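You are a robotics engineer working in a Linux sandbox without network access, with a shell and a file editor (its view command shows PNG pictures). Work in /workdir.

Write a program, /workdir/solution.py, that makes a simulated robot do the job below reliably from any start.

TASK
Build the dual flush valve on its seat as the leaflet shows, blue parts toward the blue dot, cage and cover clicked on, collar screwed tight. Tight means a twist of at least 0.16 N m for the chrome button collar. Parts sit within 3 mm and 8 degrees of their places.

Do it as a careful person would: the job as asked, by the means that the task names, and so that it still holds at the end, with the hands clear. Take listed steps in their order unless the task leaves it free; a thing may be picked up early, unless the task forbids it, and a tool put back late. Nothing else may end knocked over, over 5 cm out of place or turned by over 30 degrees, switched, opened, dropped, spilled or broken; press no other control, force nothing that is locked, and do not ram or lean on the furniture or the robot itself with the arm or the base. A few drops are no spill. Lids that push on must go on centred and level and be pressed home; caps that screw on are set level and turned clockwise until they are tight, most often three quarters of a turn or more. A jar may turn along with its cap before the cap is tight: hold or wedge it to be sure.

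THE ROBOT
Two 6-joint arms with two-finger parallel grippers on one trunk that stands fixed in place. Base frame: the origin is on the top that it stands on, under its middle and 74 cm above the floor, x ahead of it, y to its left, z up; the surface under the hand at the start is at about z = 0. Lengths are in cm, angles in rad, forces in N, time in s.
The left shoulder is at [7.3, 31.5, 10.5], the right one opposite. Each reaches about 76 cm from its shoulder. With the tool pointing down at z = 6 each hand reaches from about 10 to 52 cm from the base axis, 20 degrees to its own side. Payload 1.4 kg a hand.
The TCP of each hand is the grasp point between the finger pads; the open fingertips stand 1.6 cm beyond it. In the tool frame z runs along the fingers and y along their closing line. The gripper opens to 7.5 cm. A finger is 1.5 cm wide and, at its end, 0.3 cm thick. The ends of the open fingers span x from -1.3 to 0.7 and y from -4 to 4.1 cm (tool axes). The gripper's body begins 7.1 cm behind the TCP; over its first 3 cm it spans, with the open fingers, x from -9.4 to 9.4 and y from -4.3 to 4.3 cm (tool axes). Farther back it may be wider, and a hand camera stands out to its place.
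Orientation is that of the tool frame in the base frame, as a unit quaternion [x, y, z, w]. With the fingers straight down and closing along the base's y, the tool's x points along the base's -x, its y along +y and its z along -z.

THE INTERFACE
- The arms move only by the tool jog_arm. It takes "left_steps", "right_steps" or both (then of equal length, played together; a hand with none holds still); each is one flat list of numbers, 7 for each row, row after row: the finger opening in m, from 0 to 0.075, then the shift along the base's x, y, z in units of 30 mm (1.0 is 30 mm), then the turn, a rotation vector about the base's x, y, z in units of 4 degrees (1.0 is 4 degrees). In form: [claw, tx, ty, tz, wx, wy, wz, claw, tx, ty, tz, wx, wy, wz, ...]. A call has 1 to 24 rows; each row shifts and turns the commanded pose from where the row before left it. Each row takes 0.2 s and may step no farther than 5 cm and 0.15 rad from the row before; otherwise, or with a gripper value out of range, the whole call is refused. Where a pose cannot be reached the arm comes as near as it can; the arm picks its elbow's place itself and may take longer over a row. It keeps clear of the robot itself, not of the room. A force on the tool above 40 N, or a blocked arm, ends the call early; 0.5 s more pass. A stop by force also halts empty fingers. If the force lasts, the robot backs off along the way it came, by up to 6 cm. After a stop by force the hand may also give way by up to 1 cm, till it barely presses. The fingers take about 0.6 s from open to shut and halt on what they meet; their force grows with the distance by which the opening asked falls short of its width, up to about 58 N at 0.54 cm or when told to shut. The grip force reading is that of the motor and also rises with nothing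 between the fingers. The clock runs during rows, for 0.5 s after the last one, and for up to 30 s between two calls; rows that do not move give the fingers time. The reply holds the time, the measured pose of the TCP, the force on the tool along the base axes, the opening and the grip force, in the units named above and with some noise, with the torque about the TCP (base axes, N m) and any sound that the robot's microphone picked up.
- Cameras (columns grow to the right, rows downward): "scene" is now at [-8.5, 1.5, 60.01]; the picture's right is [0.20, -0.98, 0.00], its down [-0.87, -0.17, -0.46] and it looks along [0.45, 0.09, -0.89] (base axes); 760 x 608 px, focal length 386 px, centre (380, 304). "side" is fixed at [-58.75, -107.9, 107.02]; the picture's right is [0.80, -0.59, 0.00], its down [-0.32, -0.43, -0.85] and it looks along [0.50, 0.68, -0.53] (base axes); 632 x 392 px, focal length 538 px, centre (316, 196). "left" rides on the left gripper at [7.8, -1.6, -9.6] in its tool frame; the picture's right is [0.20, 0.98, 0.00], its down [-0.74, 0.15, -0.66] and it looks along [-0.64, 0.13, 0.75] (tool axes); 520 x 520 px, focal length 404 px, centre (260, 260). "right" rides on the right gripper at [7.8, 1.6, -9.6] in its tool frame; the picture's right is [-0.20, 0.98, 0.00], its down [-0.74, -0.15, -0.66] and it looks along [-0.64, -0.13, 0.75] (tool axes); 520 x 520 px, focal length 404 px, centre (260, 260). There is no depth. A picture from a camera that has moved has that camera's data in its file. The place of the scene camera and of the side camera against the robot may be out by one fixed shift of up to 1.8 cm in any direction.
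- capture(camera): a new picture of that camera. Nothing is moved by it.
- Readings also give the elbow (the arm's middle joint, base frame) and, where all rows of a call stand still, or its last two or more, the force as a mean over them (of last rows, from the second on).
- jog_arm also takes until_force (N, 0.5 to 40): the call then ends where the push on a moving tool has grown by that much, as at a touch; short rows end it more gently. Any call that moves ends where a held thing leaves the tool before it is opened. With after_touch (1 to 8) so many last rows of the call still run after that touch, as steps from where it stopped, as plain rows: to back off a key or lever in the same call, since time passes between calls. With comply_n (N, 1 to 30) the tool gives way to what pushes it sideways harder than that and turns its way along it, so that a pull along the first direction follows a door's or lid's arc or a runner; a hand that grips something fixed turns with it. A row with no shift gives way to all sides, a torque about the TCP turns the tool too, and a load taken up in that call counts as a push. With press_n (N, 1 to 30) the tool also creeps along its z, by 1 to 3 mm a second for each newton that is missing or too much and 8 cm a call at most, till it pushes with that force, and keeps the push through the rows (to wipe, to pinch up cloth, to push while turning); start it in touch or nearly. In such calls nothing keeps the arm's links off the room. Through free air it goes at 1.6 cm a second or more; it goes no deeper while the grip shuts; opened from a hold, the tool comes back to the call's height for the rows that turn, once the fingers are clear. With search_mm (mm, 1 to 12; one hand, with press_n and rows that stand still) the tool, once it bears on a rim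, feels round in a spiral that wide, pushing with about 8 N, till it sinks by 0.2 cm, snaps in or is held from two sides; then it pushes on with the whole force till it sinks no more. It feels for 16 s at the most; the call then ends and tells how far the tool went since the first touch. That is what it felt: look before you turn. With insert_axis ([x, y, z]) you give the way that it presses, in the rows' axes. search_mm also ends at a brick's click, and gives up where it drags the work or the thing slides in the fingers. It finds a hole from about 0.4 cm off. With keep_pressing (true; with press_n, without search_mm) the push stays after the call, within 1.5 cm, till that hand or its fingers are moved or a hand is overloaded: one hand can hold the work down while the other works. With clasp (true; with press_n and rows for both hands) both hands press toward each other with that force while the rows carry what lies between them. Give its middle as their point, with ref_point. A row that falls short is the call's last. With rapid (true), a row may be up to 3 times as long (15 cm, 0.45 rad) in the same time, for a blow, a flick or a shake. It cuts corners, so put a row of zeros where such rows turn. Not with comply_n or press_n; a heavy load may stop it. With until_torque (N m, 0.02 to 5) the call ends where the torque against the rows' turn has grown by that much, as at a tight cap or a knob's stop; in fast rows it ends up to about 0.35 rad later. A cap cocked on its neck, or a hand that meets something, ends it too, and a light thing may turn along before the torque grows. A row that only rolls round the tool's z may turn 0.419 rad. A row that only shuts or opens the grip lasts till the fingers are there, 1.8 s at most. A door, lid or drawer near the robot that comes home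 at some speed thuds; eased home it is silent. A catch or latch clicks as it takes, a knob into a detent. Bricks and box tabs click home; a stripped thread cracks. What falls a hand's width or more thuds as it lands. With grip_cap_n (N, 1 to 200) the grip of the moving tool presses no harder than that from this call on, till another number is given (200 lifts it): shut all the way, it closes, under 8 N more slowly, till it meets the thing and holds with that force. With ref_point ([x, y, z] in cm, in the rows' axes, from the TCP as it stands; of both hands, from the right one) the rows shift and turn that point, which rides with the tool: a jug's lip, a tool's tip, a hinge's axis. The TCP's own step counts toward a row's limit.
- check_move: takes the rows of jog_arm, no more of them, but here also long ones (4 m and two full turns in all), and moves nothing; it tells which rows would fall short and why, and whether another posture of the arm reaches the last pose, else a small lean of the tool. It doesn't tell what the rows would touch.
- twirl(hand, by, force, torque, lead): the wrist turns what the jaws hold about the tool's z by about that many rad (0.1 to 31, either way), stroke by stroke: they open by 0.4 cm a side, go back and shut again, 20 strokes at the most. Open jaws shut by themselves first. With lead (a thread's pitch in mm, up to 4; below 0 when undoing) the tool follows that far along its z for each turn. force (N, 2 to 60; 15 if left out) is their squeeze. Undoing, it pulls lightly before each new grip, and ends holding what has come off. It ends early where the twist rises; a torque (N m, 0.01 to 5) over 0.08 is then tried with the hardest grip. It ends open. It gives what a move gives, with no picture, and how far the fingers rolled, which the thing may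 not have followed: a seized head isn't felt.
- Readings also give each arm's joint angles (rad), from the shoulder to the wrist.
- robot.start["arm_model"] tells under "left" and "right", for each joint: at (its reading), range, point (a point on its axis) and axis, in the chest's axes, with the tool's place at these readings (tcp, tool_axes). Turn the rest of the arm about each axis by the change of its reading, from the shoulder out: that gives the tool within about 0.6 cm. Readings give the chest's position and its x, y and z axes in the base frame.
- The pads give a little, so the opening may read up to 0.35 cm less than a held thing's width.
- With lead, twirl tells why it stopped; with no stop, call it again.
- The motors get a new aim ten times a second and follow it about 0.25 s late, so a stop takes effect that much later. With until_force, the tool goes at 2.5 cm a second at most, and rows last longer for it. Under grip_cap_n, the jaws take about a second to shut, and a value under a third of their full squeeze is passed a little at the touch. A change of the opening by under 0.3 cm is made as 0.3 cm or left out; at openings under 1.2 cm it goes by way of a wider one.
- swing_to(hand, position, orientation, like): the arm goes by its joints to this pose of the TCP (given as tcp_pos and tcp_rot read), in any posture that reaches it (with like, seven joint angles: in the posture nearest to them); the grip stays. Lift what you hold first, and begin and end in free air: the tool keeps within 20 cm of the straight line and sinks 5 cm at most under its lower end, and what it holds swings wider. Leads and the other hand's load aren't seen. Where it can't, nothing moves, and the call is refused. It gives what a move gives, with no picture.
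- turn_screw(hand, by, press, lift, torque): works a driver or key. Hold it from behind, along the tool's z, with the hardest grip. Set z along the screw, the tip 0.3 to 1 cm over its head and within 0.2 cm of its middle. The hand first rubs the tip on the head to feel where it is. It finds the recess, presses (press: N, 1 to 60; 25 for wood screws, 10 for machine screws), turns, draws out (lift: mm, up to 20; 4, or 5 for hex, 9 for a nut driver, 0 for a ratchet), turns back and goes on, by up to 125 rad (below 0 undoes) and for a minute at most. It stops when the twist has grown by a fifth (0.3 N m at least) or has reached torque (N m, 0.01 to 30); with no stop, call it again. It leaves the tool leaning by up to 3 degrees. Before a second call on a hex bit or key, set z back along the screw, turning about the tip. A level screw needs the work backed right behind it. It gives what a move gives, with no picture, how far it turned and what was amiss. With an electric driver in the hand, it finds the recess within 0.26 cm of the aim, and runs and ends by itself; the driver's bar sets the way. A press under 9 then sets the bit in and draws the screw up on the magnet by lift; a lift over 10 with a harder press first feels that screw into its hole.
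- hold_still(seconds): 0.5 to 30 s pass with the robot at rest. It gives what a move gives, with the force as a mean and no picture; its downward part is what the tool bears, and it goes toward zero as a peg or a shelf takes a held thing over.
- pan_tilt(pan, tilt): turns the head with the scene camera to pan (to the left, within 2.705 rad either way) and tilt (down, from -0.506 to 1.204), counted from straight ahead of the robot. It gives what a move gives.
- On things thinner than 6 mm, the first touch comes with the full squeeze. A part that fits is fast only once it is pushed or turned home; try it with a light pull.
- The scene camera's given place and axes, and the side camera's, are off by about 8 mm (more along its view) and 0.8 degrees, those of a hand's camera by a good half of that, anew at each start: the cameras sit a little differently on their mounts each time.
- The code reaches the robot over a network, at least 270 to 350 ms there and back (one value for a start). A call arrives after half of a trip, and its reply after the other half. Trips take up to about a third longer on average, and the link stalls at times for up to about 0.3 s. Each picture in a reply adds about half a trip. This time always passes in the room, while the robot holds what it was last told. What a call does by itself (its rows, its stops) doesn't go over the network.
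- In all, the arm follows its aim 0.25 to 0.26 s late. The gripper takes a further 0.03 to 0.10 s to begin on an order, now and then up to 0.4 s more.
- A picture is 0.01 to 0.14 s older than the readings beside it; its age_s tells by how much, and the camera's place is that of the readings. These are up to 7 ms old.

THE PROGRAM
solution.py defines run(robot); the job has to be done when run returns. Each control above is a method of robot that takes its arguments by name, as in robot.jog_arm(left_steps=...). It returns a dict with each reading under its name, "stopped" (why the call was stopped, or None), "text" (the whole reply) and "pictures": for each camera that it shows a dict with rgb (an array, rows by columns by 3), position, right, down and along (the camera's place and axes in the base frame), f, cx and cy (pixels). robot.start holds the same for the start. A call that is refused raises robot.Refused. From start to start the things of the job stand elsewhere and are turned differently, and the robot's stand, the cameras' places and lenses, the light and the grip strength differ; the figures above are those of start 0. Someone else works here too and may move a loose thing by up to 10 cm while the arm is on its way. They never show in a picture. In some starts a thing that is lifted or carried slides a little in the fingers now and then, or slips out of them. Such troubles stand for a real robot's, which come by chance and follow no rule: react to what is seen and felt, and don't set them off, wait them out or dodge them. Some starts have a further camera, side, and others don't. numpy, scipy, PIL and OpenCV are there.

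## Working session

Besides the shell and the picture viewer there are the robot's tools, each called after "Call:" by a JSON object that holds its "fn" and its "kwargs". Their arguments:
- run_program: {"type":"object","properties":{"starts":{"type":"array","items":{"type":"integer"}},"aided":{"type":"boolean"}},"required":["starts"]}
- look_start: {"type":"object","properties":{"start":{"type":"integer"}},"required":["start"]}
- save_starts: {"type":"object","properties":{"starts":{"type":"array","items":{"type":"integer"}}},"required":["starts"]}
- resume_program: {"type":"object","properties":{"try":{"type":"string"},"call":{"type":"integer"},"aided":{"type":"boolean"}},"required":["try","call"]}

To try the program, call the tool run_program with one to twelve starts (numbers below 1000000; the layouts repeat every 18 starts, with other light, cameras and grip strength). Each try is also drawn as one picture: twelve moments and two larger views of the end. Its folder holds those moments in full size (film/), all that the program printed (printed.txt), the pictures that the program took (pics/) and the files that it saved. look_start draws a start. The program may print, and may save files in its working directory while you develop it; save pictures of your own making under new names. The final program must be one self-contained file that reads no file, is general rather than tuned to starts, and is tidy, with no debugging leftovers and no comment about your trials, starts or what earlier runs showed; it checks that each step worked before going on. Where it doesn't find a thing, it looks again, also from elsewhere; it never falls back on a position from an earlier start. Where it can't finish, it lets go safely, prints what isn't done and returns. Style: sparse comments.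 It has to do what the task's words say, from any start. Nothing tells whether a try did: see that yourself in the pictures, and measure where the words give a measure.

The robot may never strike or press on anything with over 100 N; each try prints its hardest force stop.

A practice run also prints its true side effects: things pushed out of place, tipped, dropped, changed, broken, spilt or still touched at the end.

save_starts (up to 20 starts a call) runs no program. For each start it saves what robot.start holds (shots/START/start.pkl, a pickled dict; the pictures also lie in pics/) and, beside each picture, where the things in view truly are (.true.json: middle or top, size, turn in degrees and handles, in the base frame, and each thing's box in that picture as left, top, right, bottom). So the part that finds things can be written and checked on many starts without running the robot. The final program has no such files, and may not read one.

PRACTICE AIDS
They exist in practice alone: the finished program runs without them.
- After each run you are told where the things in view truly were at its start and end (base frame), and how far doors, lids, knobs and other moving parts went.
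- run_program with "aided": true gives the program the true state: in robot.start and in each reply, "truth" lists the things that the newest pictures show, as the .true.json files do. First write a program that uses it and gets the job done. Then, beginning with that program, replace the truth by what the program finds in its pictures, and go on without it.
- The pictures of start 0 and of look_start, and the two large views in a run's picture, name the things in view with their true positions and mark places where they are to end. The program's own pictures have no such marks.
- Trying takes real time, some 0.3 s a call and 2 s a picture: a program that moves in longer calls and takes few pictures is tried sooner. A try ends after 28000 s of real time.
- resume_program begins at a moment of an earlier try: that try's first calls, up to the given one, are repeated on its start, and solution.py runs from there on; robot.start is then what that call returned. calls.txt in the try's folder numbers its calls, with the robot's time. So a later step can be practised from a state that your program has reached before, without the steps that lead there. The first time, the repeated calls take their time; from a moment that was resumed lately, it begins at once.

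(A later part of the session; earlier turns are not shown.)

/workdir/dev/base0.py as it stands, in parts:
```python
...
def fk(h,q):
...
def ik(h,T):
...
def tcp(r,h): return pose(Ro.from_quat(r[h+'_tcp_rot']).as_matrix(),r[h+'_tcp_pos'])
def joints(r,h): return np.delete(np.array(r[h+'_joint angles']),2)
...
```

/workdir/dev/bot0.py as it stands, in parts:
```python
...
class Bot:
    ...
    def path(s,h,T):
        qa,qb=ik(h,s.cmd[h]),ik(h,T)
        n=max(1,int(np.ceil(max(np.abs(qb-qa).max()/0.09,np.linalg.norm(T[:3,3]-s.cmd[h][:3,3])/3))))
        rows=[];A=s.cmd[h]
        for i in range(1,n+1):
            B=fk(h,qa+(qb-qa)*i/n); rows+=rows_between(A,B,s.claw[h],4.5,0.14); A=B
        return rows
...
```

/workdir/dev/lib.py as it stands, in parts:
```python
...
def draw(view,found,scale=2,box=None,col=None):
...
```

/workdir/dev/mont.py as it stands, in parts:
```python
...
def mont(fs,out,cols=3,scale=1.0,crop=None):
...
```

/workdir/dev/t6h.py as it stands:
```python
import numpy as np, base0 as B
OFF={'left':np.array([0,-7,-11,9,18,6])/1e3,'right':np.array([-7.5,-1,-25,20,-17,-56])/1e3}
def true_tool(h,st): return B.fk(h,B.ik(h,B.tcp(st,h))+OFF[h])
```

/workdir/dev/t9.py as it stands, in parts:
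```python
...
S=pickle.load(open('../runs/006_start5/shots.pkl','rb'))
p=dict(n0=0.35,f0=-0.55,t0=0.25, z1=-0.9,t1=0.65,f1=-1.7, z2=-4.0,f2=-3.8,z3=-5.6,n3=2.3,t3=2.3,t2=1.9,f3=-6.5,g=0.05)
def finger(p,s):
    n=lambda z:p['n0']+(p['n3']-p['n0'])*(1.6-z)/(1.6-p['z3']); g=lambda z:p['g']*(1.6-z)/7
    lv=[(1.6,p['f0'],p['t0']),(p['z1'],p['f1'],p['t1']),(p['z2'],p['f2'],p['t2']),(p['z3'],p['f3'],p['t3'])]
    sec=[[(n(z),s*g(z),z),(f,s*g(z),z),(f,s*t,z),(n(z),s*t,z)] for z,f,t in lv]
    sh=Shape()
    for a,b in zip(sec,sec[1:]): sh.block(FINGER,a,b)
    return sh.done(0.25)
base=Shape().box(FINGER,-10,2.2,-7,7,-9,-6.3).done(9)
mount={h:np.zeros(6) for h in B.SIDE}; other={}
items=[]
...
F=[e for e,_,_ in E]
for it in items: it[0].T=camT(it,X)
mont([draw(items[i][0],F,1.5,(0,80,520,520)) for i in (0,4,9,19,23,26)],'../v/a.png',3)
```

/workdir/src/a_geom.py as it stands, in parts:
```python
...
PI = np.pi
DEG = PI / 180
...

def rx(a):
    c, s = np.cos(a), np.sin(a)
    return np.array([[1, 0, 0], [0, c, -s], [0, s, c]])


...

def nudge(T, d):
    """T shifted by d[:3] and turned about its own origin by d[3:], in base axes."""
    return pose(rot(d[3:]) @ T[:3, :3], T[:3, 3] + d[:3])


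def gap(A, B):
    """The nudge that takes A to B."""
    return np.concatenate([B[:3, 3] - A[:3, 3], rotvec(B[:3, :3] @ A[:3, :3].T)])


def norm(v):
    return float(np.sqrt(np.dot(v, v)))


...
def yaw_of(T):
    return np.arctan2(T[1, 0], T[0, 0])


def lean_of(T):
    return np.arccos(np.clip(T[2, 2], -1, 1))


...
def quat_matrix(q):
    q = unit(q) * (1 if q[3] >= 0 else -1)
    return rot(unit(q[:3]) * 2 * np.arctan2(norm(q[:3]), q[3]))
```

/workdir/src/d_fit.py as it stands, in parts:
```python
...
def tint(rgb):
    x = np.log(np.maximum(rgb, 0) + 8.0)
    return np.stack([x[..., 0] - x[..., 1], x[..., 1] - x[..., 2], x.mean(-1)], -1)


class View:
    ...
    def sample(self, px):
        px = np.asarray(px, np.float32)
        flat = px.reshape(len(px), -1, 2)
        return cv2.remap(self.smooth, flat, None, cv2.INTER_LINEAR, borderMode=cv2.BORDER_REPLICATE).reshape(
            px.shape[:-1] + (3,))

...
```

View /workdir/v/a.png

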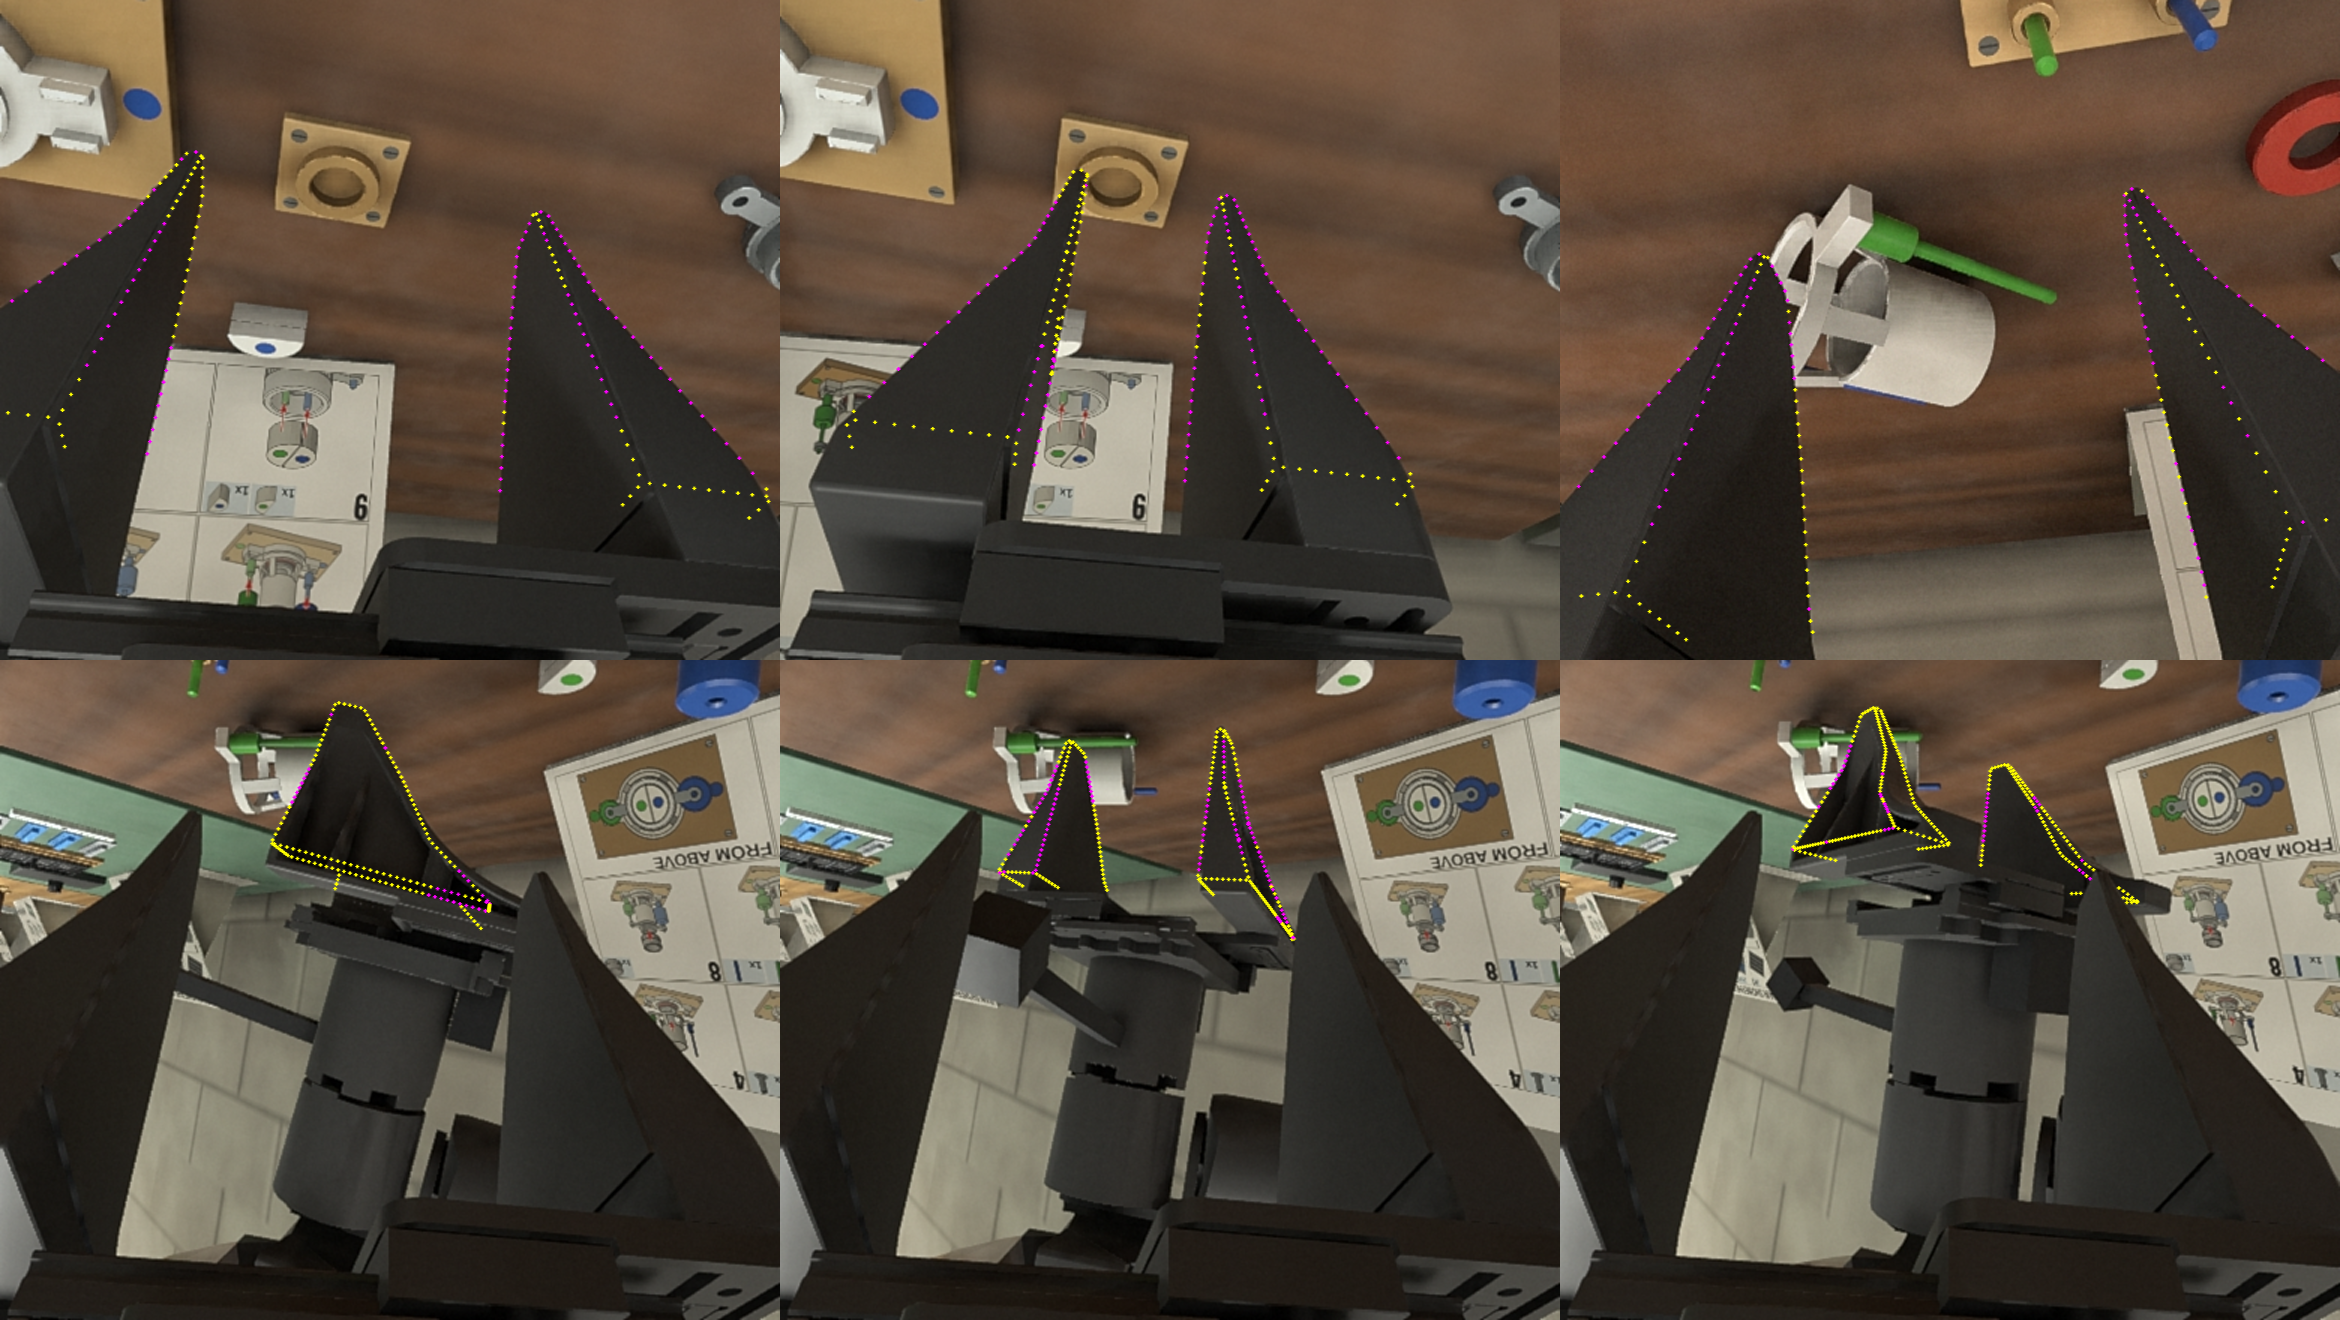

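```bash
cd /workdir/dev; python - <<'E'
s=open('t9.py').read()
s=s.replace("p=dict(n0=0.35,f0=-0.55,t0=0.25, z1=-0.9,t1=0.65,f1=-1.7, z2=-4.0,f2=-3.8,z3=-5.6,n3=2.3,t3=2.3,t2=1.9,f3=-6.5,g=0.05)",
"p=dict(f0=-0.45,t0=0.28,na=0.6,fa=-0.9,ta=0.36,z1=-1.08,t1=0.75,f1=-2.9,z2=-3.4,f2=-5.0,z3=-5.2,t3=2.46,t2=1.72,f3=-7.7,g=0.3,g0=0.0)")
s=s.replace("n=lambda z:p['n0']+(p['n3']-p['n0'])*(1.6-z)/(1.6-p['z3']); g=lambda z:p['g']*(1.6-z)/7","n=lambda z:0.7 if z<1.5 else p['na']; g=lambda z:p['g0']+p['g']*(1.6-z)/7")
s=s.replace("lv=[(1.6,p['f0'],p['t0']),","lv=[(1.6,p['f0'],p['t0']),(1.2,p['fa'],p['ta']),")
s=s.replace("mount={h:np.zeros(6) for h in B.SIDE}","mount={'left':np.array([.3,.15,-.1,.01,.008,.005]),'right':np.array([.1,-.8,1,.015,0,.005])}")
s=s.replace("mont([draw(items[i][0],F,1.5,(0,80,520,520)) for i in (0,4,9,19,23,26)],'../v/a.png',3)","mont([draw(items[i][0],F,3,(60,160,460,400)) for i in (0,4,9,12)],'../v/a.png',2)\nfor e in F[:2]+F[18:20]: print(e.view.bias, np.median(tint(e.view.sample(e.px+3*e.across*(2*e.front[:,None]-1))),0)-e.view.bias, np.percentile(e.score[:,0][e.weight>0],[10,50,90]))")
open('t9.py','w').write(s)
E
python t9.py
```

```text
f0=-0.25(±0.09) t0=0.28(±0.03) na=0.77(±0.02) fa=-0.80(±0.04) ta=0.38(±0.01) z1=-1.02(±0.04) t1=0.76(±0.01) f1=-2.96(±0.05) z2=-3.33(±0.07) f2=-4.95(±0.08) z3=-5.12(±0.03) t3=2.45(±0.01) t2=1.71(±0.03) f3=-8.15(±0.12) g=0.37(±0.01) g0=-0.04(±0.01)
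left [ 0.28  0.11 -0.06  0.67  0.49  0.24]
right [ 0.13 -0.82  1.01  0.84  0.12  0.34]
20 [-0.2   0.47  0.21 -0.09  0.12  0.02]
21 [-0.09  0.04  0.69  0.04 -0.1  -0.08]
22 [ 0.25  0.37  0.23 -0.07  0.14 -0.02]
23 [-0.36  0.46  0.55  0.17 -0.21 -0.04]
24 [ 0.32 -0.13  0.12 -0.28 -0.09  0.01]
25 [ 0.28  0.47  0.6  -1.03 -0.39  0.59]
26 [ 0.39  0.13 -0.04 -0.07 -0.08  0.  ]
27 [ 0.02  0.57  0.64 -0.26 -0.28  0.28]
28 [-0.73  0.22  0.47  0.41 -0.08 -0.28]
29 [ 0.25 -0.24  0.25 -0.13  0.    0.01]
30 [-0.18 -0.45  0.5  -0.    0.03  0.05]
[0.31, 0.39, 0.34, 0.38, 0.35, 0.36, 0.31, 0.35, 0.29, 0.35, 0.36, 0.35, 0.41, 0.31, 0.4, 0.33, 0.02, 0.01, 0.34, 0.32, 0.32, 0.32, 0.27, 0.3, 0.29, 0.27, 0.29, 0.29, 0.27, 0.33, 0.24, 0.33, 0.22, 0.3, 0.01, 0.02, 0.13, 0.09, 0.03, 0.13, 0.1, 0.1, 0.08, 0.16, 0.21, 0.18, 0.21, 0.27, 0.14, 0.2, 0.2, 0.13, 0.09, 0.07, 0.06, 0.03, 0.05]
[-0.08 -0.03  4.41] [ 0.14  0.12 -0.56] [0.02 0.38 0.56]
[-0.08 -0.03  4.41] [ 0.13  0.11 -0.57] [0.3  0.4  0.53]
[-0.06 -0.03  4.42] [ 0.15  0.12 -0.54] [0.13 0.37 0.55]
[-0.06 -0.03  4.42] [ 0.14  0.13 -0.49] [0.25 0.34 0.46]
```

View /workdir/v/a.png

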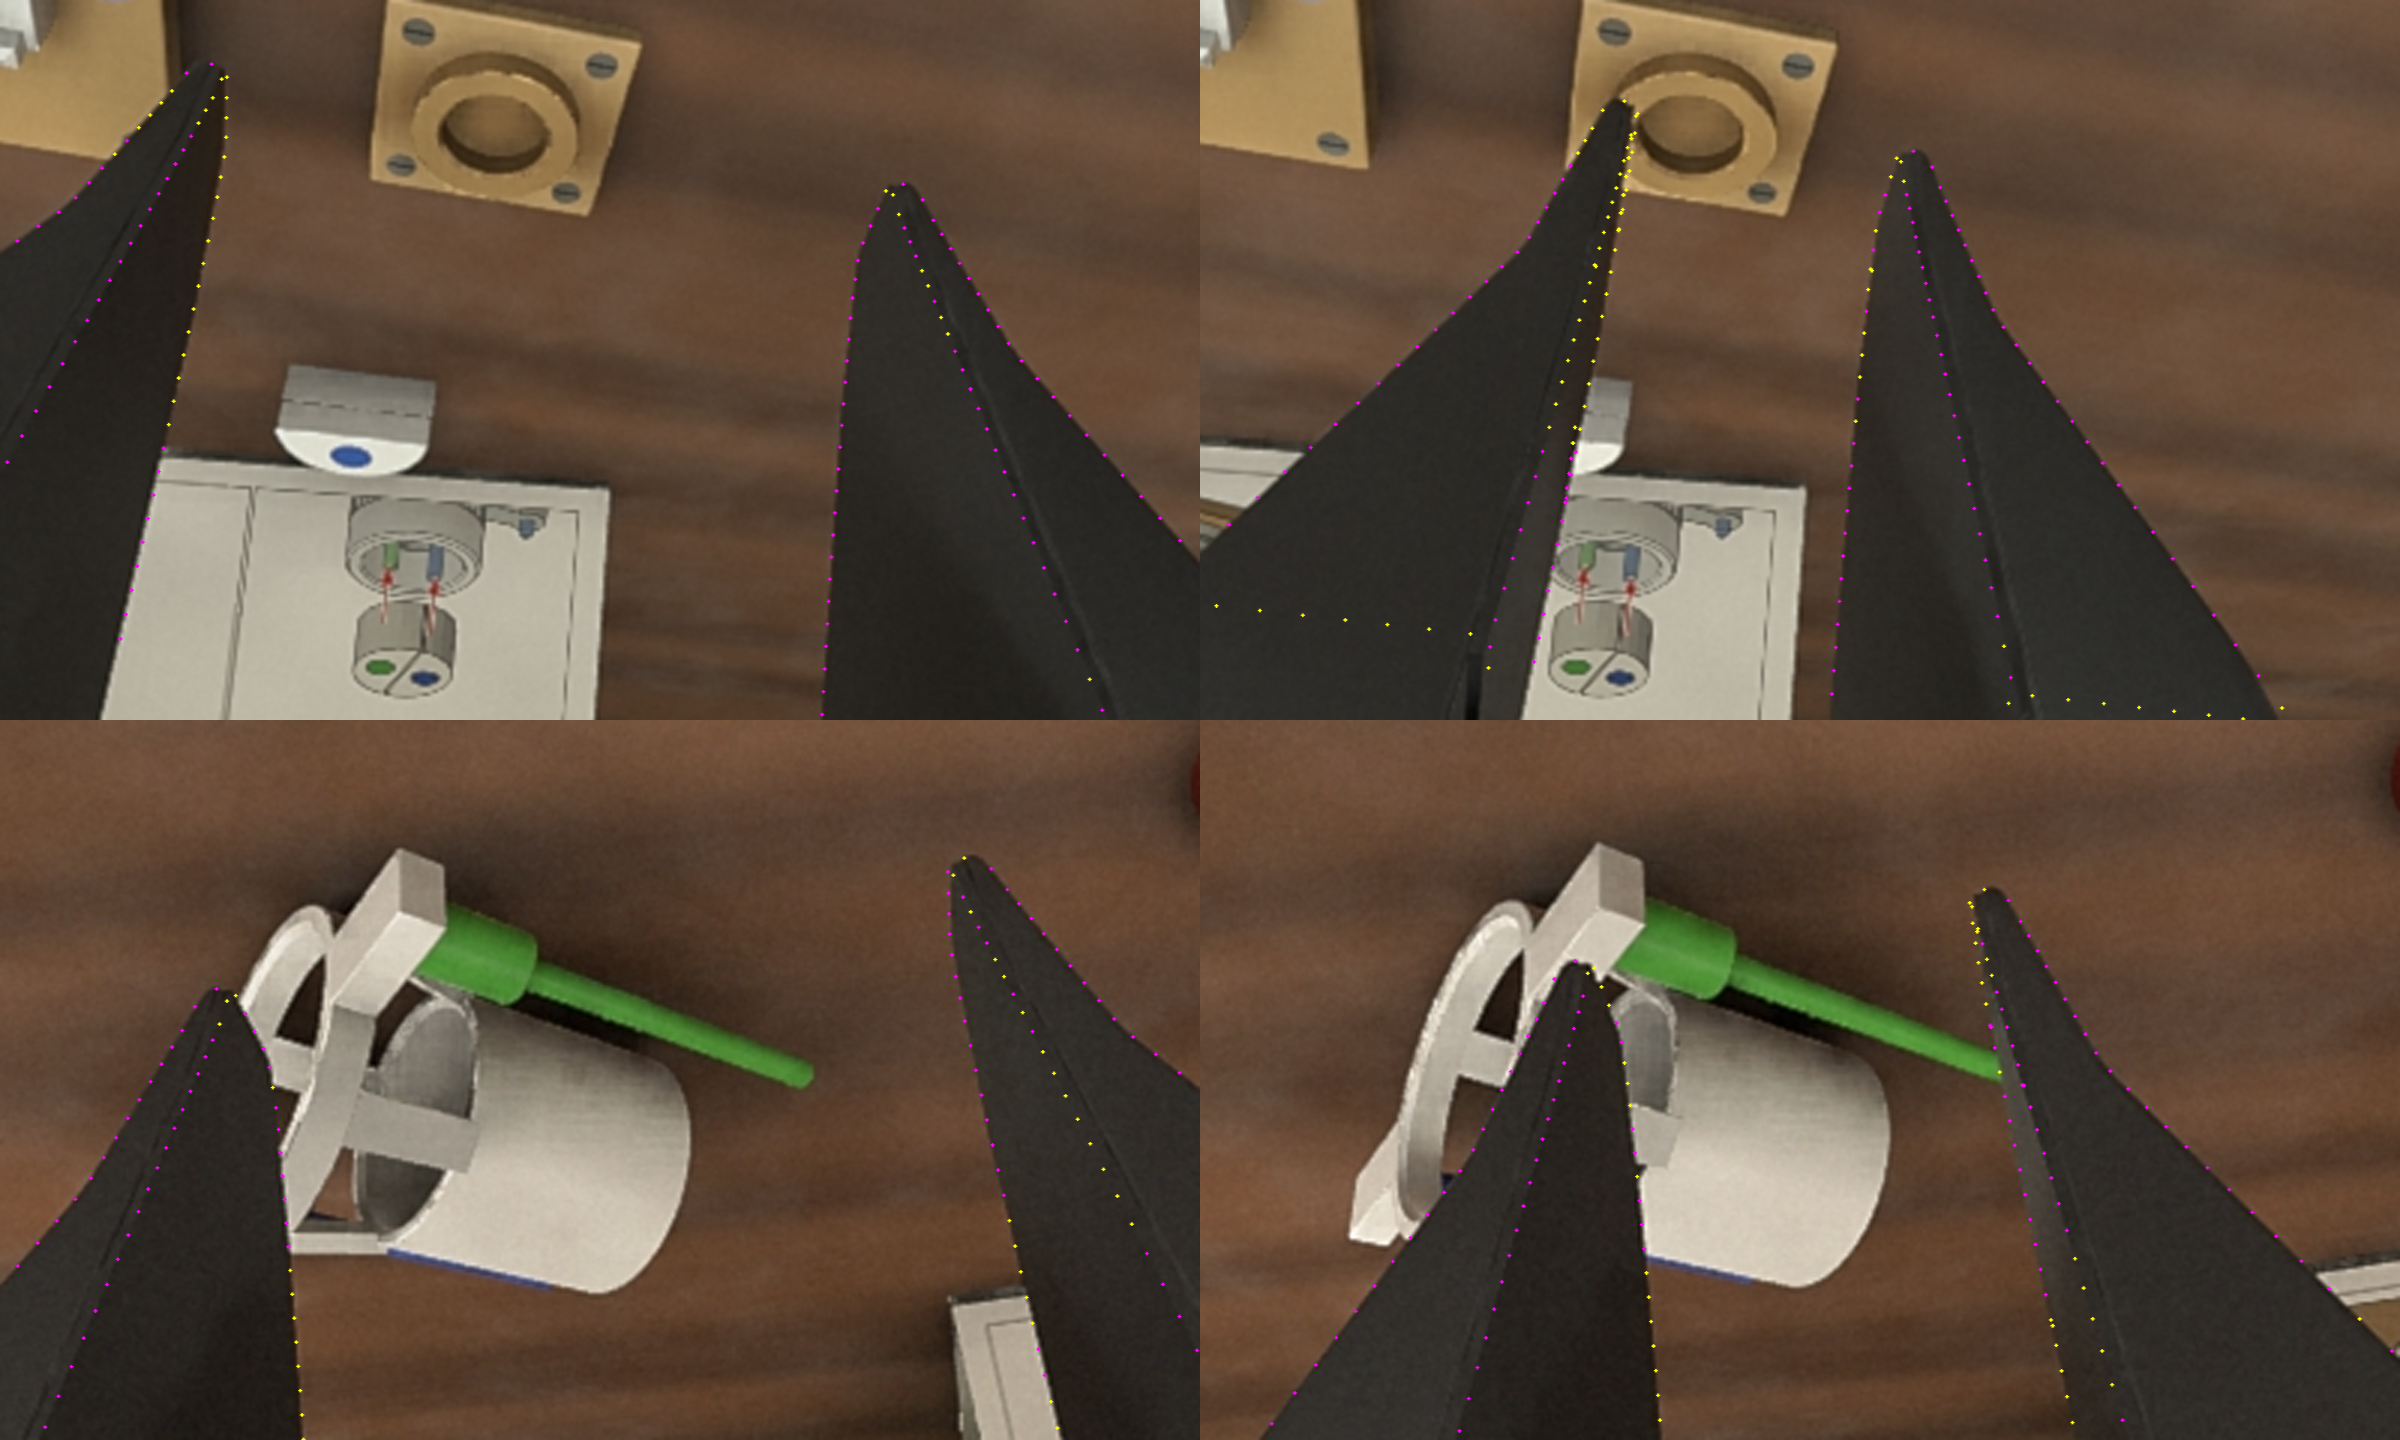

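```bash
cd /workdir; python - <<'E'
s=open('src/a_geom.py').read()
a=s.index("def rx(a):"); b=s.index("def nudge(T, d):")
s=s[:a]+'''def axis_turn(i, angle):
    R = np.zeros(np.shape(angle) + (3, 3))
    j, k = (i + 1) % 3, (i + 2) % 3
    R[..., i, i] = 1
    R[..., j, j] = R[..., k, k] = np.cos(angle)
    R[..., k, j] = np.sin(angle)
    R[..., j, k] = -R[..., k, j]
    return R


def rx(angle):
    return axis_turn(0, angle)


def ry(angle):
    return axis_turn(1, angle)


def rz(angle):
    return axis_turn(2, angle)


def pose(R=np.eye(3), p=(0, 0, 0)):
    T = np.zeros(np.broadcast_shapes(np.shape(R)[:-2], np.shape(p)[:-1]) + (4, 4))
    T[..., :3, :3], T[..., :3, 3], T[..., 3, 3] = R, p, 1
    return T


def shift(x=0.0, y=0.0, z=0.0):
    return pose(p=np.stack(np.broadcast_arrays(x, y, z), -1))


def inv(T):
    R = np.swapaxes(T[..., :3, :3], -1, -2)
    return pose(R, -(R @ T[..., :3, 3:])[..., 0])


def move(T, P):
    """Points P (3 or n x 3) carried by the pose or poses T."""
    P = np.asarray(P, float)
    return P @ np.swapaxes(T[..., :3, :3], -1, -2) + (T[..., None, :3, 3] if P.ndim > 1 else T[..., :3, 3])


'''+s[b:]
s=s.replace("return np.arctan2(T[1, 0], T[0, 0])","return np.arctan2(T[..., 1, 0], T[..., 0, 0])").replace("np.clip(T[2, 2], -1, 1)","np.clip(T[..., 2, 2], -1, 1)")
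open('src/a_geom.py','w').write(s)
E
python - <<'E'
import pickle,sys,numpy as np
sys.path.insert(0,'/workdir/dev'); import base0 as B
L=pickle.load(open('/workdir/runs/006_start5/log.pkl','rb'))
print(L[1][2]['text']); 
S=pickle.load(open('/workdir/runs/006_start5/shots.pkl','rb')); print({k:v for k,v in S[0]['pic'].items() if k!='rgb'})
d=[];e=[]
for s in S:
    h=s['cam']; st=s['state']; p=s['pic']
    C=B.pose(np.array([p['right'],p['down'],p['along']]).T,p['position']); u,_,v=np.linalg.svd(C[:3,:3]); C[:3,:3]=u@v
    d.append(np.r_[B.fk(h,B.joints(st,h))[:3,3]-st[h+'_tcp_pos'],(B.ik(h,B.tcp(st,h))-B.joints(st,h))*1000])
    M=np.linalg.inv(B.fk(h,B.joints(st,h)))@C; e.append((h,M))
d=np.array(d); print(d.mean(0),d.std(0))
np.set_printoptions(precision=4)
for h in B.SIDE:
    M=np.array([m for a,m in e if a==h]); print(M.mean(0),M.std(0))
E
```

```text
clock: 4.6
left_tcp_pos: [22.44, 21.66, 12.11]
left_tcp_rot: [0.003, 0.997, -0.004, 0.082]
left_wrist_force: [1.7, -0.1, 1.4]
left_mean force: [1.37, -0.02, 0.95]
left_wrist_torque: [0.03, 0.05, -0.03]
left_gripper_width: 7.5
left_finger_force: 0.1
left_joint angles: [0.428, -0.326, 0.0, 2.096, 1.218, 1.632, 0.417]
left_elbow: [0.11, 32.71, 35.51]
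right_tcp_pos: [39.96, -29.39, 12.15]
right_tcp_rot: [0.002, 1.0, 0.006, -0.007]
right_wrist_force: [0.5, -0.1, 0.1]
right_mean force: [-0.07, -0.04, -0.2]
right_wrist_torque: [-0.03, 0.01, 0.0]
right_gripper_width: 7.5
right_finger_force: 0.1
right_joint angles: [0.01, 0.452, 0.0, 1.285, 1.419, 1.559, 0.014]
right_elbow: [19.49, -29.91, 34.22]
left joints allow a turn about the tool's z of: [2.793, -1.745]
chest position: [-0.0, -0.01, 10.49]
chest axes: [[1.0, 0.0, 0.0], [0.0, 1.0, 0.0], [0.0, 0.0, 1.0]]
head pan, tilt: [0.129, 1.098]
{'position': array([13.09, 20.26, 20.38]), 'right': array([-0.19,  0.98, -0.04]), 'down': array([0.62, 0.15, 0.77]), 'along': array([ 0.76,  0.12, -0.64]), 'f': 403.7, 'cx': 260.0, 'cy': 260.0, 'age_s': 0.03}
[ 0.01 -0.   -0.   -0.24 -0.2   0.05  0.29 -0.52 -0.42] [0.02 0.01 0.03 0.97 1.06 1.24 0.92 0.98 1.04]
[[ 0.2034 -0.7379 -0.6435  7.8773]
 [ 0.9791  0.1538  0.1332 -1.5788]
 [ 0.0007 -0.6572  0.7537 -9.7173]
 [ 0.      0.      0.      1.    ]] [[0.001  0.001  0.0011 0.0196]
 [0.0002 0.0011 0.0008 0.0625]
 [0.0008 0.0012 0.001  0.033 ]
 [0.     0.     0.     0.    ]]
[[-0.2023 -0.7385 -0.6433  7.7865]
 [ 0.9793 -0.152  -0.1335  1.5762]
 [ 0.0008 -0.657   0.7539 -9.6841]
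 [ 0.      0.      0.      1.    ]] [[0.0006 0.0005 0.0005 0.0093]
 [0.0001 0.0007 0.0008 0.009 ]
 [0.0008 0.0005 0.0004 0.0123]
 [0.     0.     0.     0.    ]]
```

```bash
cd /workdir; cat > src/e_kin.py <<'E'
# ---------------------------------------------------------------- kinematics

SIDE = {"left": -1, "right": 1}
LOW = np.array([-2.58, -1.536, 0.035, -1.536, 0.035, -2.06])
HIGH = np.array([3.02, 2.06, 3.054, 1.536, 3.107, 2.06])
DOWN = np.diag([-1.0, 1.0, -1.0])
UPPER_ARM, FOREARM, WRIST, HAND = 26.4, np.array([24.5, 0, 6.0]), 7.4, np.array([4.4, 0, 16.63])


def chain(side, q):
    """The tool pose, and a point on each joint's axis with its direction, for joint angles q (... x 6)."""
    q = np.moveaxis(np.asarray(q, float), -1, 0)
    A = rz(side * q[0])
    foot = np.array([6, -30 * side, 10.5]) + 0 * A[..., 0]
    shoulder = foot + 2 * A[..., 0]
    elbow = shoulder + UPPER_ARM * (A @ ry(q[1]))[..., 2]
    wrist = elbow + A @ ry(q[1] + q[2] - PI / 2) @ FOREARM
    B = A @ ry(q[1] + q[2] + q[3] - PI)
    knuckle = wrist - WRIST * B[..., 2]
    C = B @ rx(-side * (q[4] - PI / 2))
    R = C @ rz(-side * q[5]) @ DOWN
    points = np.stack([foot, shoulder, elbow, wrist, knuckle, knuckle], -2)
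    axes = np.stack([side * A[..., 2], A[..., 1], A[..., 1], A[..., 1], -side * B[..., 0], -side * C[..., 2]], -2)
    return pose(R, knuckle + R @ HAND), points, axes


def forward(side, q):
    return chain(side, q)[0]


def jacobian(side, q, point):
    _, points, axes = chain(side, q)
    return np.c_[np.cross(axes, point - points), axes].T


def inverse(side, T):
    """Joint angles for tool poses T; they lie outside the joints' ranges where T is out of reach."""
    R = T[..., :3, :3]
    w = T[..., :3, 3] - R @ HAND - [6, -30 * side, 10.5]
    heading = np.arctan2(w[..., 1], w[..., 0])
    M = rz(-heading) @ R @ DOWN
    pitch = np.arctan2(M[..., 0, 2], M[..., 2, 2])
    r, z = np.hypot(w[..., 0], w[..., 1]) - 2 + WRIST * np.sin(pitch), w[..., 2] + WRIST * np.cos(pitch)
    fore = norm(FOREARM)
    c = (r * r + z * z - UPPER_ARM ** 2 - fore ** 2) / (2 * UPPER_ARM * fore)
    bend = np.arccos(np.clip(c, -1, 1))
    q2 = np.arctan2(r, z) - np.arctan2(fore * np.sin(bend), UPPER_ARM + fore * np.cos(bend))
    q3 = bend + np.arctan2(FOREARM[2], FOREARM[0])
    q5 = PI / 2 + side * np.arcsin(np.clip(M[..., 1, 2], -1, 1))
    q6 = -side * np.arctan2(M[..., 1, 0], M[..., 1, 1])
    return np.stack([side * heading, q2, np.where(c < 0.93, q3, -1.0), pitch + PI - q2 - q3, q5, q6], -1)


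def margin(q):
    return np.minimum(q - LOW, HIGH - q).min(-1)


def tool_pose(point, heading, tilt):
    """The tool at point with level jaws, its fingers leaning by tilt from straight down toward heading."""
    return pose(rz(heading) @ ry(-np.asarray(tilt)) @ DOWN, point)


E
cat > dev/ex5.py <<'E'
import pickle
np.set_printoptions(precision=2,suppress=True,linewidth=160)
LOG=[]
class A:
    def __init__(s,robot,h):
        s.r,s.h,s.side=robot,h,SIDE[h]; s.read(robot.start); s.qc=s.q.copy(); s.w=7.5
    def read(s,r):
        s.last=r; s.q=inverse(s.side,pose(quat_matrix(r[s.h+'_tcp_rot']),r[s.h+'_tcp_pos']))
    def send(s,qs,tag,still=0,**k):
        rows=[]; A=forward(s.side,s.qc)
        for q in qs:
            n=max(1,int(np.ceil(np.abs(q-s.qc).max()/0.07)))
            for i in range(1,n+1):
                B=forward(s.side,s.qc+(q-s.qc)*i/n); d=gap(A,B); A=B
                rows.append([s.w/100,*(d[:3]/3),*(d[3:]/DEG/4)])
            s.qc=q.copy()
        rows+=[[s.w/100,0,0,0,0,0,0]]*still
        for i in range(0,len(rows),24):
            r=s.r.jog_arm(**{s.h+'_steps':[float(x) for row in rows[i:i+24] for x in row]},**k); s.read(r)
            if r['stopped'] or 'reach' in r['text']: print(tag,r['stopped'],r['text'][-300:])
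        s.log(tag)
    def log(s,tag): LOG.append((s.h,tag,s.qc.copy(),s.q.copy(),{k:v for k,v in s.last.items() if k.startswith(s.h) or k=='clock'}))
def run(robot):
    rng=np.random.default_rng(0)
    try:
        for h in SIDE:
            a=A(robot,h); s=a.side
            for P,hd,tl in [((28,-8*s,17),0.7*s,0.4),((25,-22*s,12),0,0.15),((33,2*s,17),0.3*s,0.5)]:
                T=tool_pose(P,hd,tl); qd=inverse(s,T); sg=np.sign(inverse(s,shift(z=-1)@T)-qd+1e-9)
                a.send([qd-sg*0.05,qd],'arrive')
                for i in range(3): a.read(robot.hold_still(seconds=1.0 if i<2 else 5)); a.log('hold')
                for i in range(2): a.send([qd],'zero')
                for i in range(4): a.send([qd-sg*0.035,qd],'again')
                for i in range(3): a.send([qd+sg*0.035,qd],'reverse')
                a.send([qd-sg*0.035,qd],'again')
                for i in range(6): a.send([a.qc+sg*0.002],'creep')
                for i in range(8): a.send([a.qc-sg*0.005],'back')
        a=A(robot,'left'); a.read(robot.hold_still(seconds=0.5)); a.qc=a.q.copy(); a.w=0; s=-1
        b=A(robot,'right'); b.read(a.last); b.qc=b.q.copy(); b.send([inverse(1,tool_pose((25,-35,14),0,0.2))],'away')
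        for hd,tl in [(0,0.18),(0,0.55),(0.8,0.5)]:
            a.send([inverse(s,tool_pose((30,32,12),hd,tl))],'up')
            for z in [5,3,2.5,2,1.5,1,0.5,0,-0.5,-1,-1.5,-2,-1,0,1,2,4,12]:
                a.send([inverse(s,tool_pose((30,32,z),hd,tl))],'press',2)
    finally: pickle.dump(LOG,open('log.pkl','wb'))
E
cat src/a_geom.py src/e_kin.py dev/ex5.py > solution.py; python - <<'E'
import pickle,json,glob
for s in range(18):
    t=json.load(open(f'/workdir/shots/{s}/pics/000_scene.true.json'))
    t=t if isinstance(t,list) else t.get('things',t)
    print(s,[(x['name'].split()[0][0]+x['name'].split()[-1][:3],*[round(v) for v in x['centre'][:2]]) for x in t if 'centre' in x])
E
```

```text
0 [('rwas', 21, 48), ('gtub', 40, 28), ('bflo', 16, 6), ('gflo', 15, 20), ('brod', 22, -5), ('bbut', 20, 40), ('grod', 22, -9), ('gbut', 31, -1), ('vcag', 48, -20), ('gcov', 38, 50), ('ccol', 3, 10)]
1 [('rwas', 46, 23), ('gtub', 43, -27), ('bflo', 30, 12), ('gflo', 17, -14), ('bbut', 31, 27), ('gbut', 37, -45), ('vcag', 18, -47), ('gcov', 22, -2), ('ccol', 27, -22), ('vlea', 63, -16)]
2 [('rwas', 22, -12), ('gtub', 40, 27), ('bflo', 34, 18), ('gflo', 48, -25), ('bbut', 25, 12), ('grod', 27, -29), ('gbut', 48, -10), ('vcag', 20, -43), ('gcov', 45, 14), ('ccol', 36, -20), ('vlea', 62, -4)]
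3 [('rwas', 13, 20), ('gtub', 26, 31), ('bflo', 20, 1), ('gflo', 48, -9), ('brod', 27, -30), ('bbut', 25, 9), ('grod', 27, -34), ('gbut', 21, -16), ('vcag', 42, -27), ('gcov', 41, 22), ('ccol', 50, -43), ('vlea', 63, -7)]
4 [('rwas', 39, 15), ('gtub', 29, 30), ('bflo', 37, 40), ('gflo', 38, -1), ('brod', 22, -15), ('bbut', 12, 21), ('grod', 22, -19), ('gbut', 15, -10), ('vcag', 33, -12), ('gcov', 10, 11), ('ccol', 29, -31), ('vlea', 57, -2)]
5 [('rwas', 30, -8), ('gtub', 13, 4), ('bflo', 40, 3), ('gflo', 5, 15), ('brod', 22, -15), ('bbut', 43, 20), ('grod', 22, -19), ('gbut', 37, -3), ('vcag', 34, -26), ('gcov', 29, 44), ('ccol', 9, -15), ('vlea', 57, 8)]
6 [('rwas', 29, 49), ('gtub', 16, 40), ('bflo', 16, 19), ('gflo', 15, 13), ('brod', 27, 0), ('bbut', 27, 42), ('grod', 27, -4), ('gbut', 11, 2), ('vcag', 16, -9), ('gcov', 48, 48), ('ccol', 42, -1)]
7 [('rwas', 24, 34), ('gtub', 35, -14), ('bflo', 26, 25), ('gflo', 26, 16), ('bbut', 15, 6), ('gbut', 17, -16), ('vcag', 15, -5), ('gcov', 47, 30), ('ccol', 48, -32), ('vlea', 60, 0)]
8 [('rwas', 21, 13), ('gtub', 40, 38), ('bflo', 13, 50), ('gflo', 23, 3), ('bbut', 38, 47), ('gbut', 52, -16), ('vcag', 34, -11), ('gcov', 21, 32), ('ccol', 37, -25), ('vlea', 55, 10)]
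9 [('rwas', 16, 1), ('gtub', 22, 9), ('bflo', 11, 17), ('gflo', 20, -38), ('brod', 27, -30), ('bbut', 42, 16), ('grod', 27, -34), ('gbut', 48, -17), ('vcag', 43, -31), ('gcov', 44, 22), ('ccol', 16, -13), ('vlea', 63, -5)]
10 [('rwas', 25, 13), ('gtub', 14, 15), ('bflo', 21, 23), ('gflo', 30, -32), ('brod', 27, -20), ('bbut', 44, 16), ('grod', 27, -24), ('gbut', 38, -20), ('vcag', 14, -4), ('gcov', 39, 35), ('ccol', 30, -12), ('vlea', 59, -5)]
11 [('rwas', 17, -22), ('gtub', 40, -3), ('bflo', 42, 6), ('gflo', 37, -62), ('brod', 27, -50), ('bbut', 23, -12), ('grod', 27, -54), ('gbut', 43, -56), ('vcag', 13, -48), ('gcov', 12, -3), ('ccol', 37, -42)]
12 [('rwas', 43, 24), ('gtub', 33, 22), ('bflo', 46, 9), ('gflo', 28, -8), ('bbut', 19, 5), ('grod', 27, -24), ('gbut', 16, -15), ('vcag', 40, -20), ('gcov', 39, 35), ('ccol', 20, -4), ('vlea', 62, 7)]
13 [('rwas', 22, 2), ('gtub', 20, 10), ('bflo', 48, 34), ('gflo', 46, -21), ('brod', 27, -20), ('bbut', 42, 20), ('grod', 27, -24), ('gbut', 58, -21), ('vcag', 14, -17), ('gcov', 30, 26), ('ccol', 36, -31), ('vlea', 59, 6)]
14 [('rwas', 33, -3), ('gtub', 41, 40), ('bflo', 19, 18), ('gflo', 45, -19), ('brod', 27, -10), ('bbut', 23, 8), ('grod', 27, -14), ('gbut', 16, -3), ('vcag', 16, -15), ('gcov', 26, 32), ('ccol', 38, -11), ('vlea', 63, 15)]
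15 [('rwas', 40, 7), ('gtub', 16, 18), ('bflo', 22, 35), ('gflo', 37, 20), ('brod', 22, -15), ('bbut', 41, 42), ('grod', 22, -19), ('gbut', 10, -3), ('vcag', 51, -19), ('gcov', 25, 46), ('ccol', 36, -26), ('vlea', 57, 16)]
16 [('rwas', 11, 17), ('gtub', 45, -5), ('bflo', 26, 5), ('gflo', 33, -40), ('brod', 27, -30), ('bbut', 21, 12), ('grod', 27, -34), ('gbut', 54, -43), ('vcag', 16, -14), ('gcov', 35, 19), ('ccol', 52, -33), ('vlea', 64, -4)]
17 [('rwas', 16, 25), ('gtub', 26, 36), ('bflo', 25, 8), ('gflo', 19, -6), ('brod', 27, 0), ('bbut', 8, 51), ('grod', 27, -4), ('gbut', 16, 9), ('vcag', 45, -9), ('gcov', 41, 47), ('ccol', 45, 28), ('vlea', 63, 29)]
```

Call:
{"fn": "run_program", "kwargs": {"starts": [11]}}

```text
start 11: the program ran to its end; ended at 334 s after 228 calls; force stops 1, the hardest at 43 N; side effects: none; picture: runs/007_start11/film.png
truly, at the start (base frame, cm): red valve washer middle [17.1, -21.6, 0.5], turned 47.0 degrees; grey lift tube middle [39.5, -2.9, 3.9], turned -136.0 degrees; blue float middle [41.7, 5.8, 2.1], turned 84.0 degrees; green float middle [36.7, -61.5, 1.3], turned -98.0 degrees; blue push rod middle [27.3, -49.6, 2.5], turned -90.0 degrees; blue dotted button middle [22.8, -11.5, 1.1], turned 138.0 degrees; green push rod middle [27.3, -53.8, 2.5], turned -90.0 degrees; green dotted button middle [43.0, -55.6, 1.1], turned 78.0 degrees; valve cage middle [13.0, -47.5, 3.1], turned -44.0 degrees; grey valve cover middle [12.5, -3.4, 1.2], turned 61.0 degrees; chrome button collar middle [37.1, -42.0, 1.7], turned -17.0 degrees
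truly, at the end (base frame, cm): red valve washer middle [17.1, -21.6, 0.5], turned 47.0 degrees; grey lift tube middle [39.5, -2.9, 3.9], turned -136.0 degrees; blue float middle [41.7, 5.8, 2.1], turned 84.0 degrees; green float middle [36.7, -61.5, 1.3], turned -98.0 degrees; blue push rod middle [27.3, -49.6, 2.5], turned -90.0 degrees; blue dotted button middle [22.8, -11.5, 1.1], turned 138.0 degrees; green dotted button middle [43.0, -55.6, 1.1], turned 78.0 degrees; valve cage middle [13.0, -47.5, 3.1], turned -44.0 degrees; grey valve cover middle [12.5, -3.4, 1.2], turned 61.0 degrees; chrome button collar middle [37.1, -42.0, 1.7], turned -17.0 degrees; valve leaflet middle [62.8, -28.3, 13.3], turned -93.0 degrees
 z of: [2.269, 0.0]
chest position: [0.01, 0.01, 10.5]
chest axes: [[1.0, 0.0, 0.0], [0.0, 1.0, 0.0], [0.0, 0.0, 1.0]]
head pan, tilt: [-0.572, 0.99]
reverse None oached as far as the arm can: row 1 (row 1: the arm would meet the other arm; short by 0.7 cm and 0.035 rad)
right joints allow a turn about the tool's z of: [2.269, 0.0]
chest position: [0.01, 0.01, 10.5]
chest axes: [[1.0, 0.0, 0.0], [0.0, 1.0, 0.0], [0.0, 0.0, 1.0]]
head pan, tilt: [-0.572, 0.99]
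reverse None oached as far as the arm can: row 1 (row 1: the arm would meet the other arm; short by 0.6 cm and 0.035 rad)
right joints allow a turn about the tool's z of: [2.269, 0.0]
chest position: [0.01, 0.01, 10.5]
chest axes: [[1.0, 0.0, 0.0], [0.0, 1.0, 0.0], [0.0, 0.0, 1.0]]
head pan, tilt: [-0.572, 0.99]
arrive None ched as far as the arm can: row 10 (row 10: the arm would meet the other arm; short by 2.2 cm and 0.035 rad)
right joints allow a turn about the tool's z of: [1.745, 0.0]
chest position: [0.01, 0.01, 10.5]
chest axes: [[1.0, 0.0, 0.0], [0.0, 1.0, 0.0], [0.0, 0.0, 1.0]]
head pan, tilt: [-0.572, 0.99]
reverse None oached as far as the arm can: row 1 (row 1: the arm would meet the other arm; short by 1.2 cm and 0.052 rad)
right joints allow a turn about the tool's z of: [1.745, 0.0]
chest position: [0.01, 0.01, 10.5]
chest axes: [[1.0, 0.0, 0.0], [0.0, 1.0, 0.0], [0.0, 0.0, 1.0]]
head pan, tilt: [-0.572, 0.99]
reverse None oached as far as the arm can: row 1 (row 1: the arm would meet the other arm; short by 1.2 cm and 0.052 rad)
right joints allow a turn about the tool's z of: [1.745, 0.0]
chest position: [0.01, 0.01, 10.5]
chest axes: [[1.0, 0.0, 0.0], [0.0, 1.0, 0.0], [0.0, 0.0, 1.0]]
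head pan, tilt: [-0.572, 0.99]
reverse None oached as far as the arm can: row 1 (row 1: the arm would meet the other arm; short by 1.1 cm and 0.035 rad)
right joints allow a turn about the tool's z of: [1.745, 0.0]
chest position: [0.01, 0.01, 10.5]
chest axes: [[1.0, 0.0, 0.0], [0.0, 1.0, 0.0], [0.0, 0.0, 1.0]]
head pan, tilt: [-0.572, 0.99]
press stopped in row 3 (left hand): the force on the tool passed its limit at 43 N (the readings are from after the stop); the commanded pose is now the measured one 1, 10.5]
chest axes: [[1.0, 0.0, 0.0], [0.0, 1.0, 0.0], [0.0, 0.0, 1.0]]
head pan, tilt: [-0.572, 0.99]
stops so far: 1, the hardest at 43 N
stopped in row 3 (left hand): the force on the tool passed its limit at 43 N (the readings are from after the stop); the commanded pose is now the measured one
```

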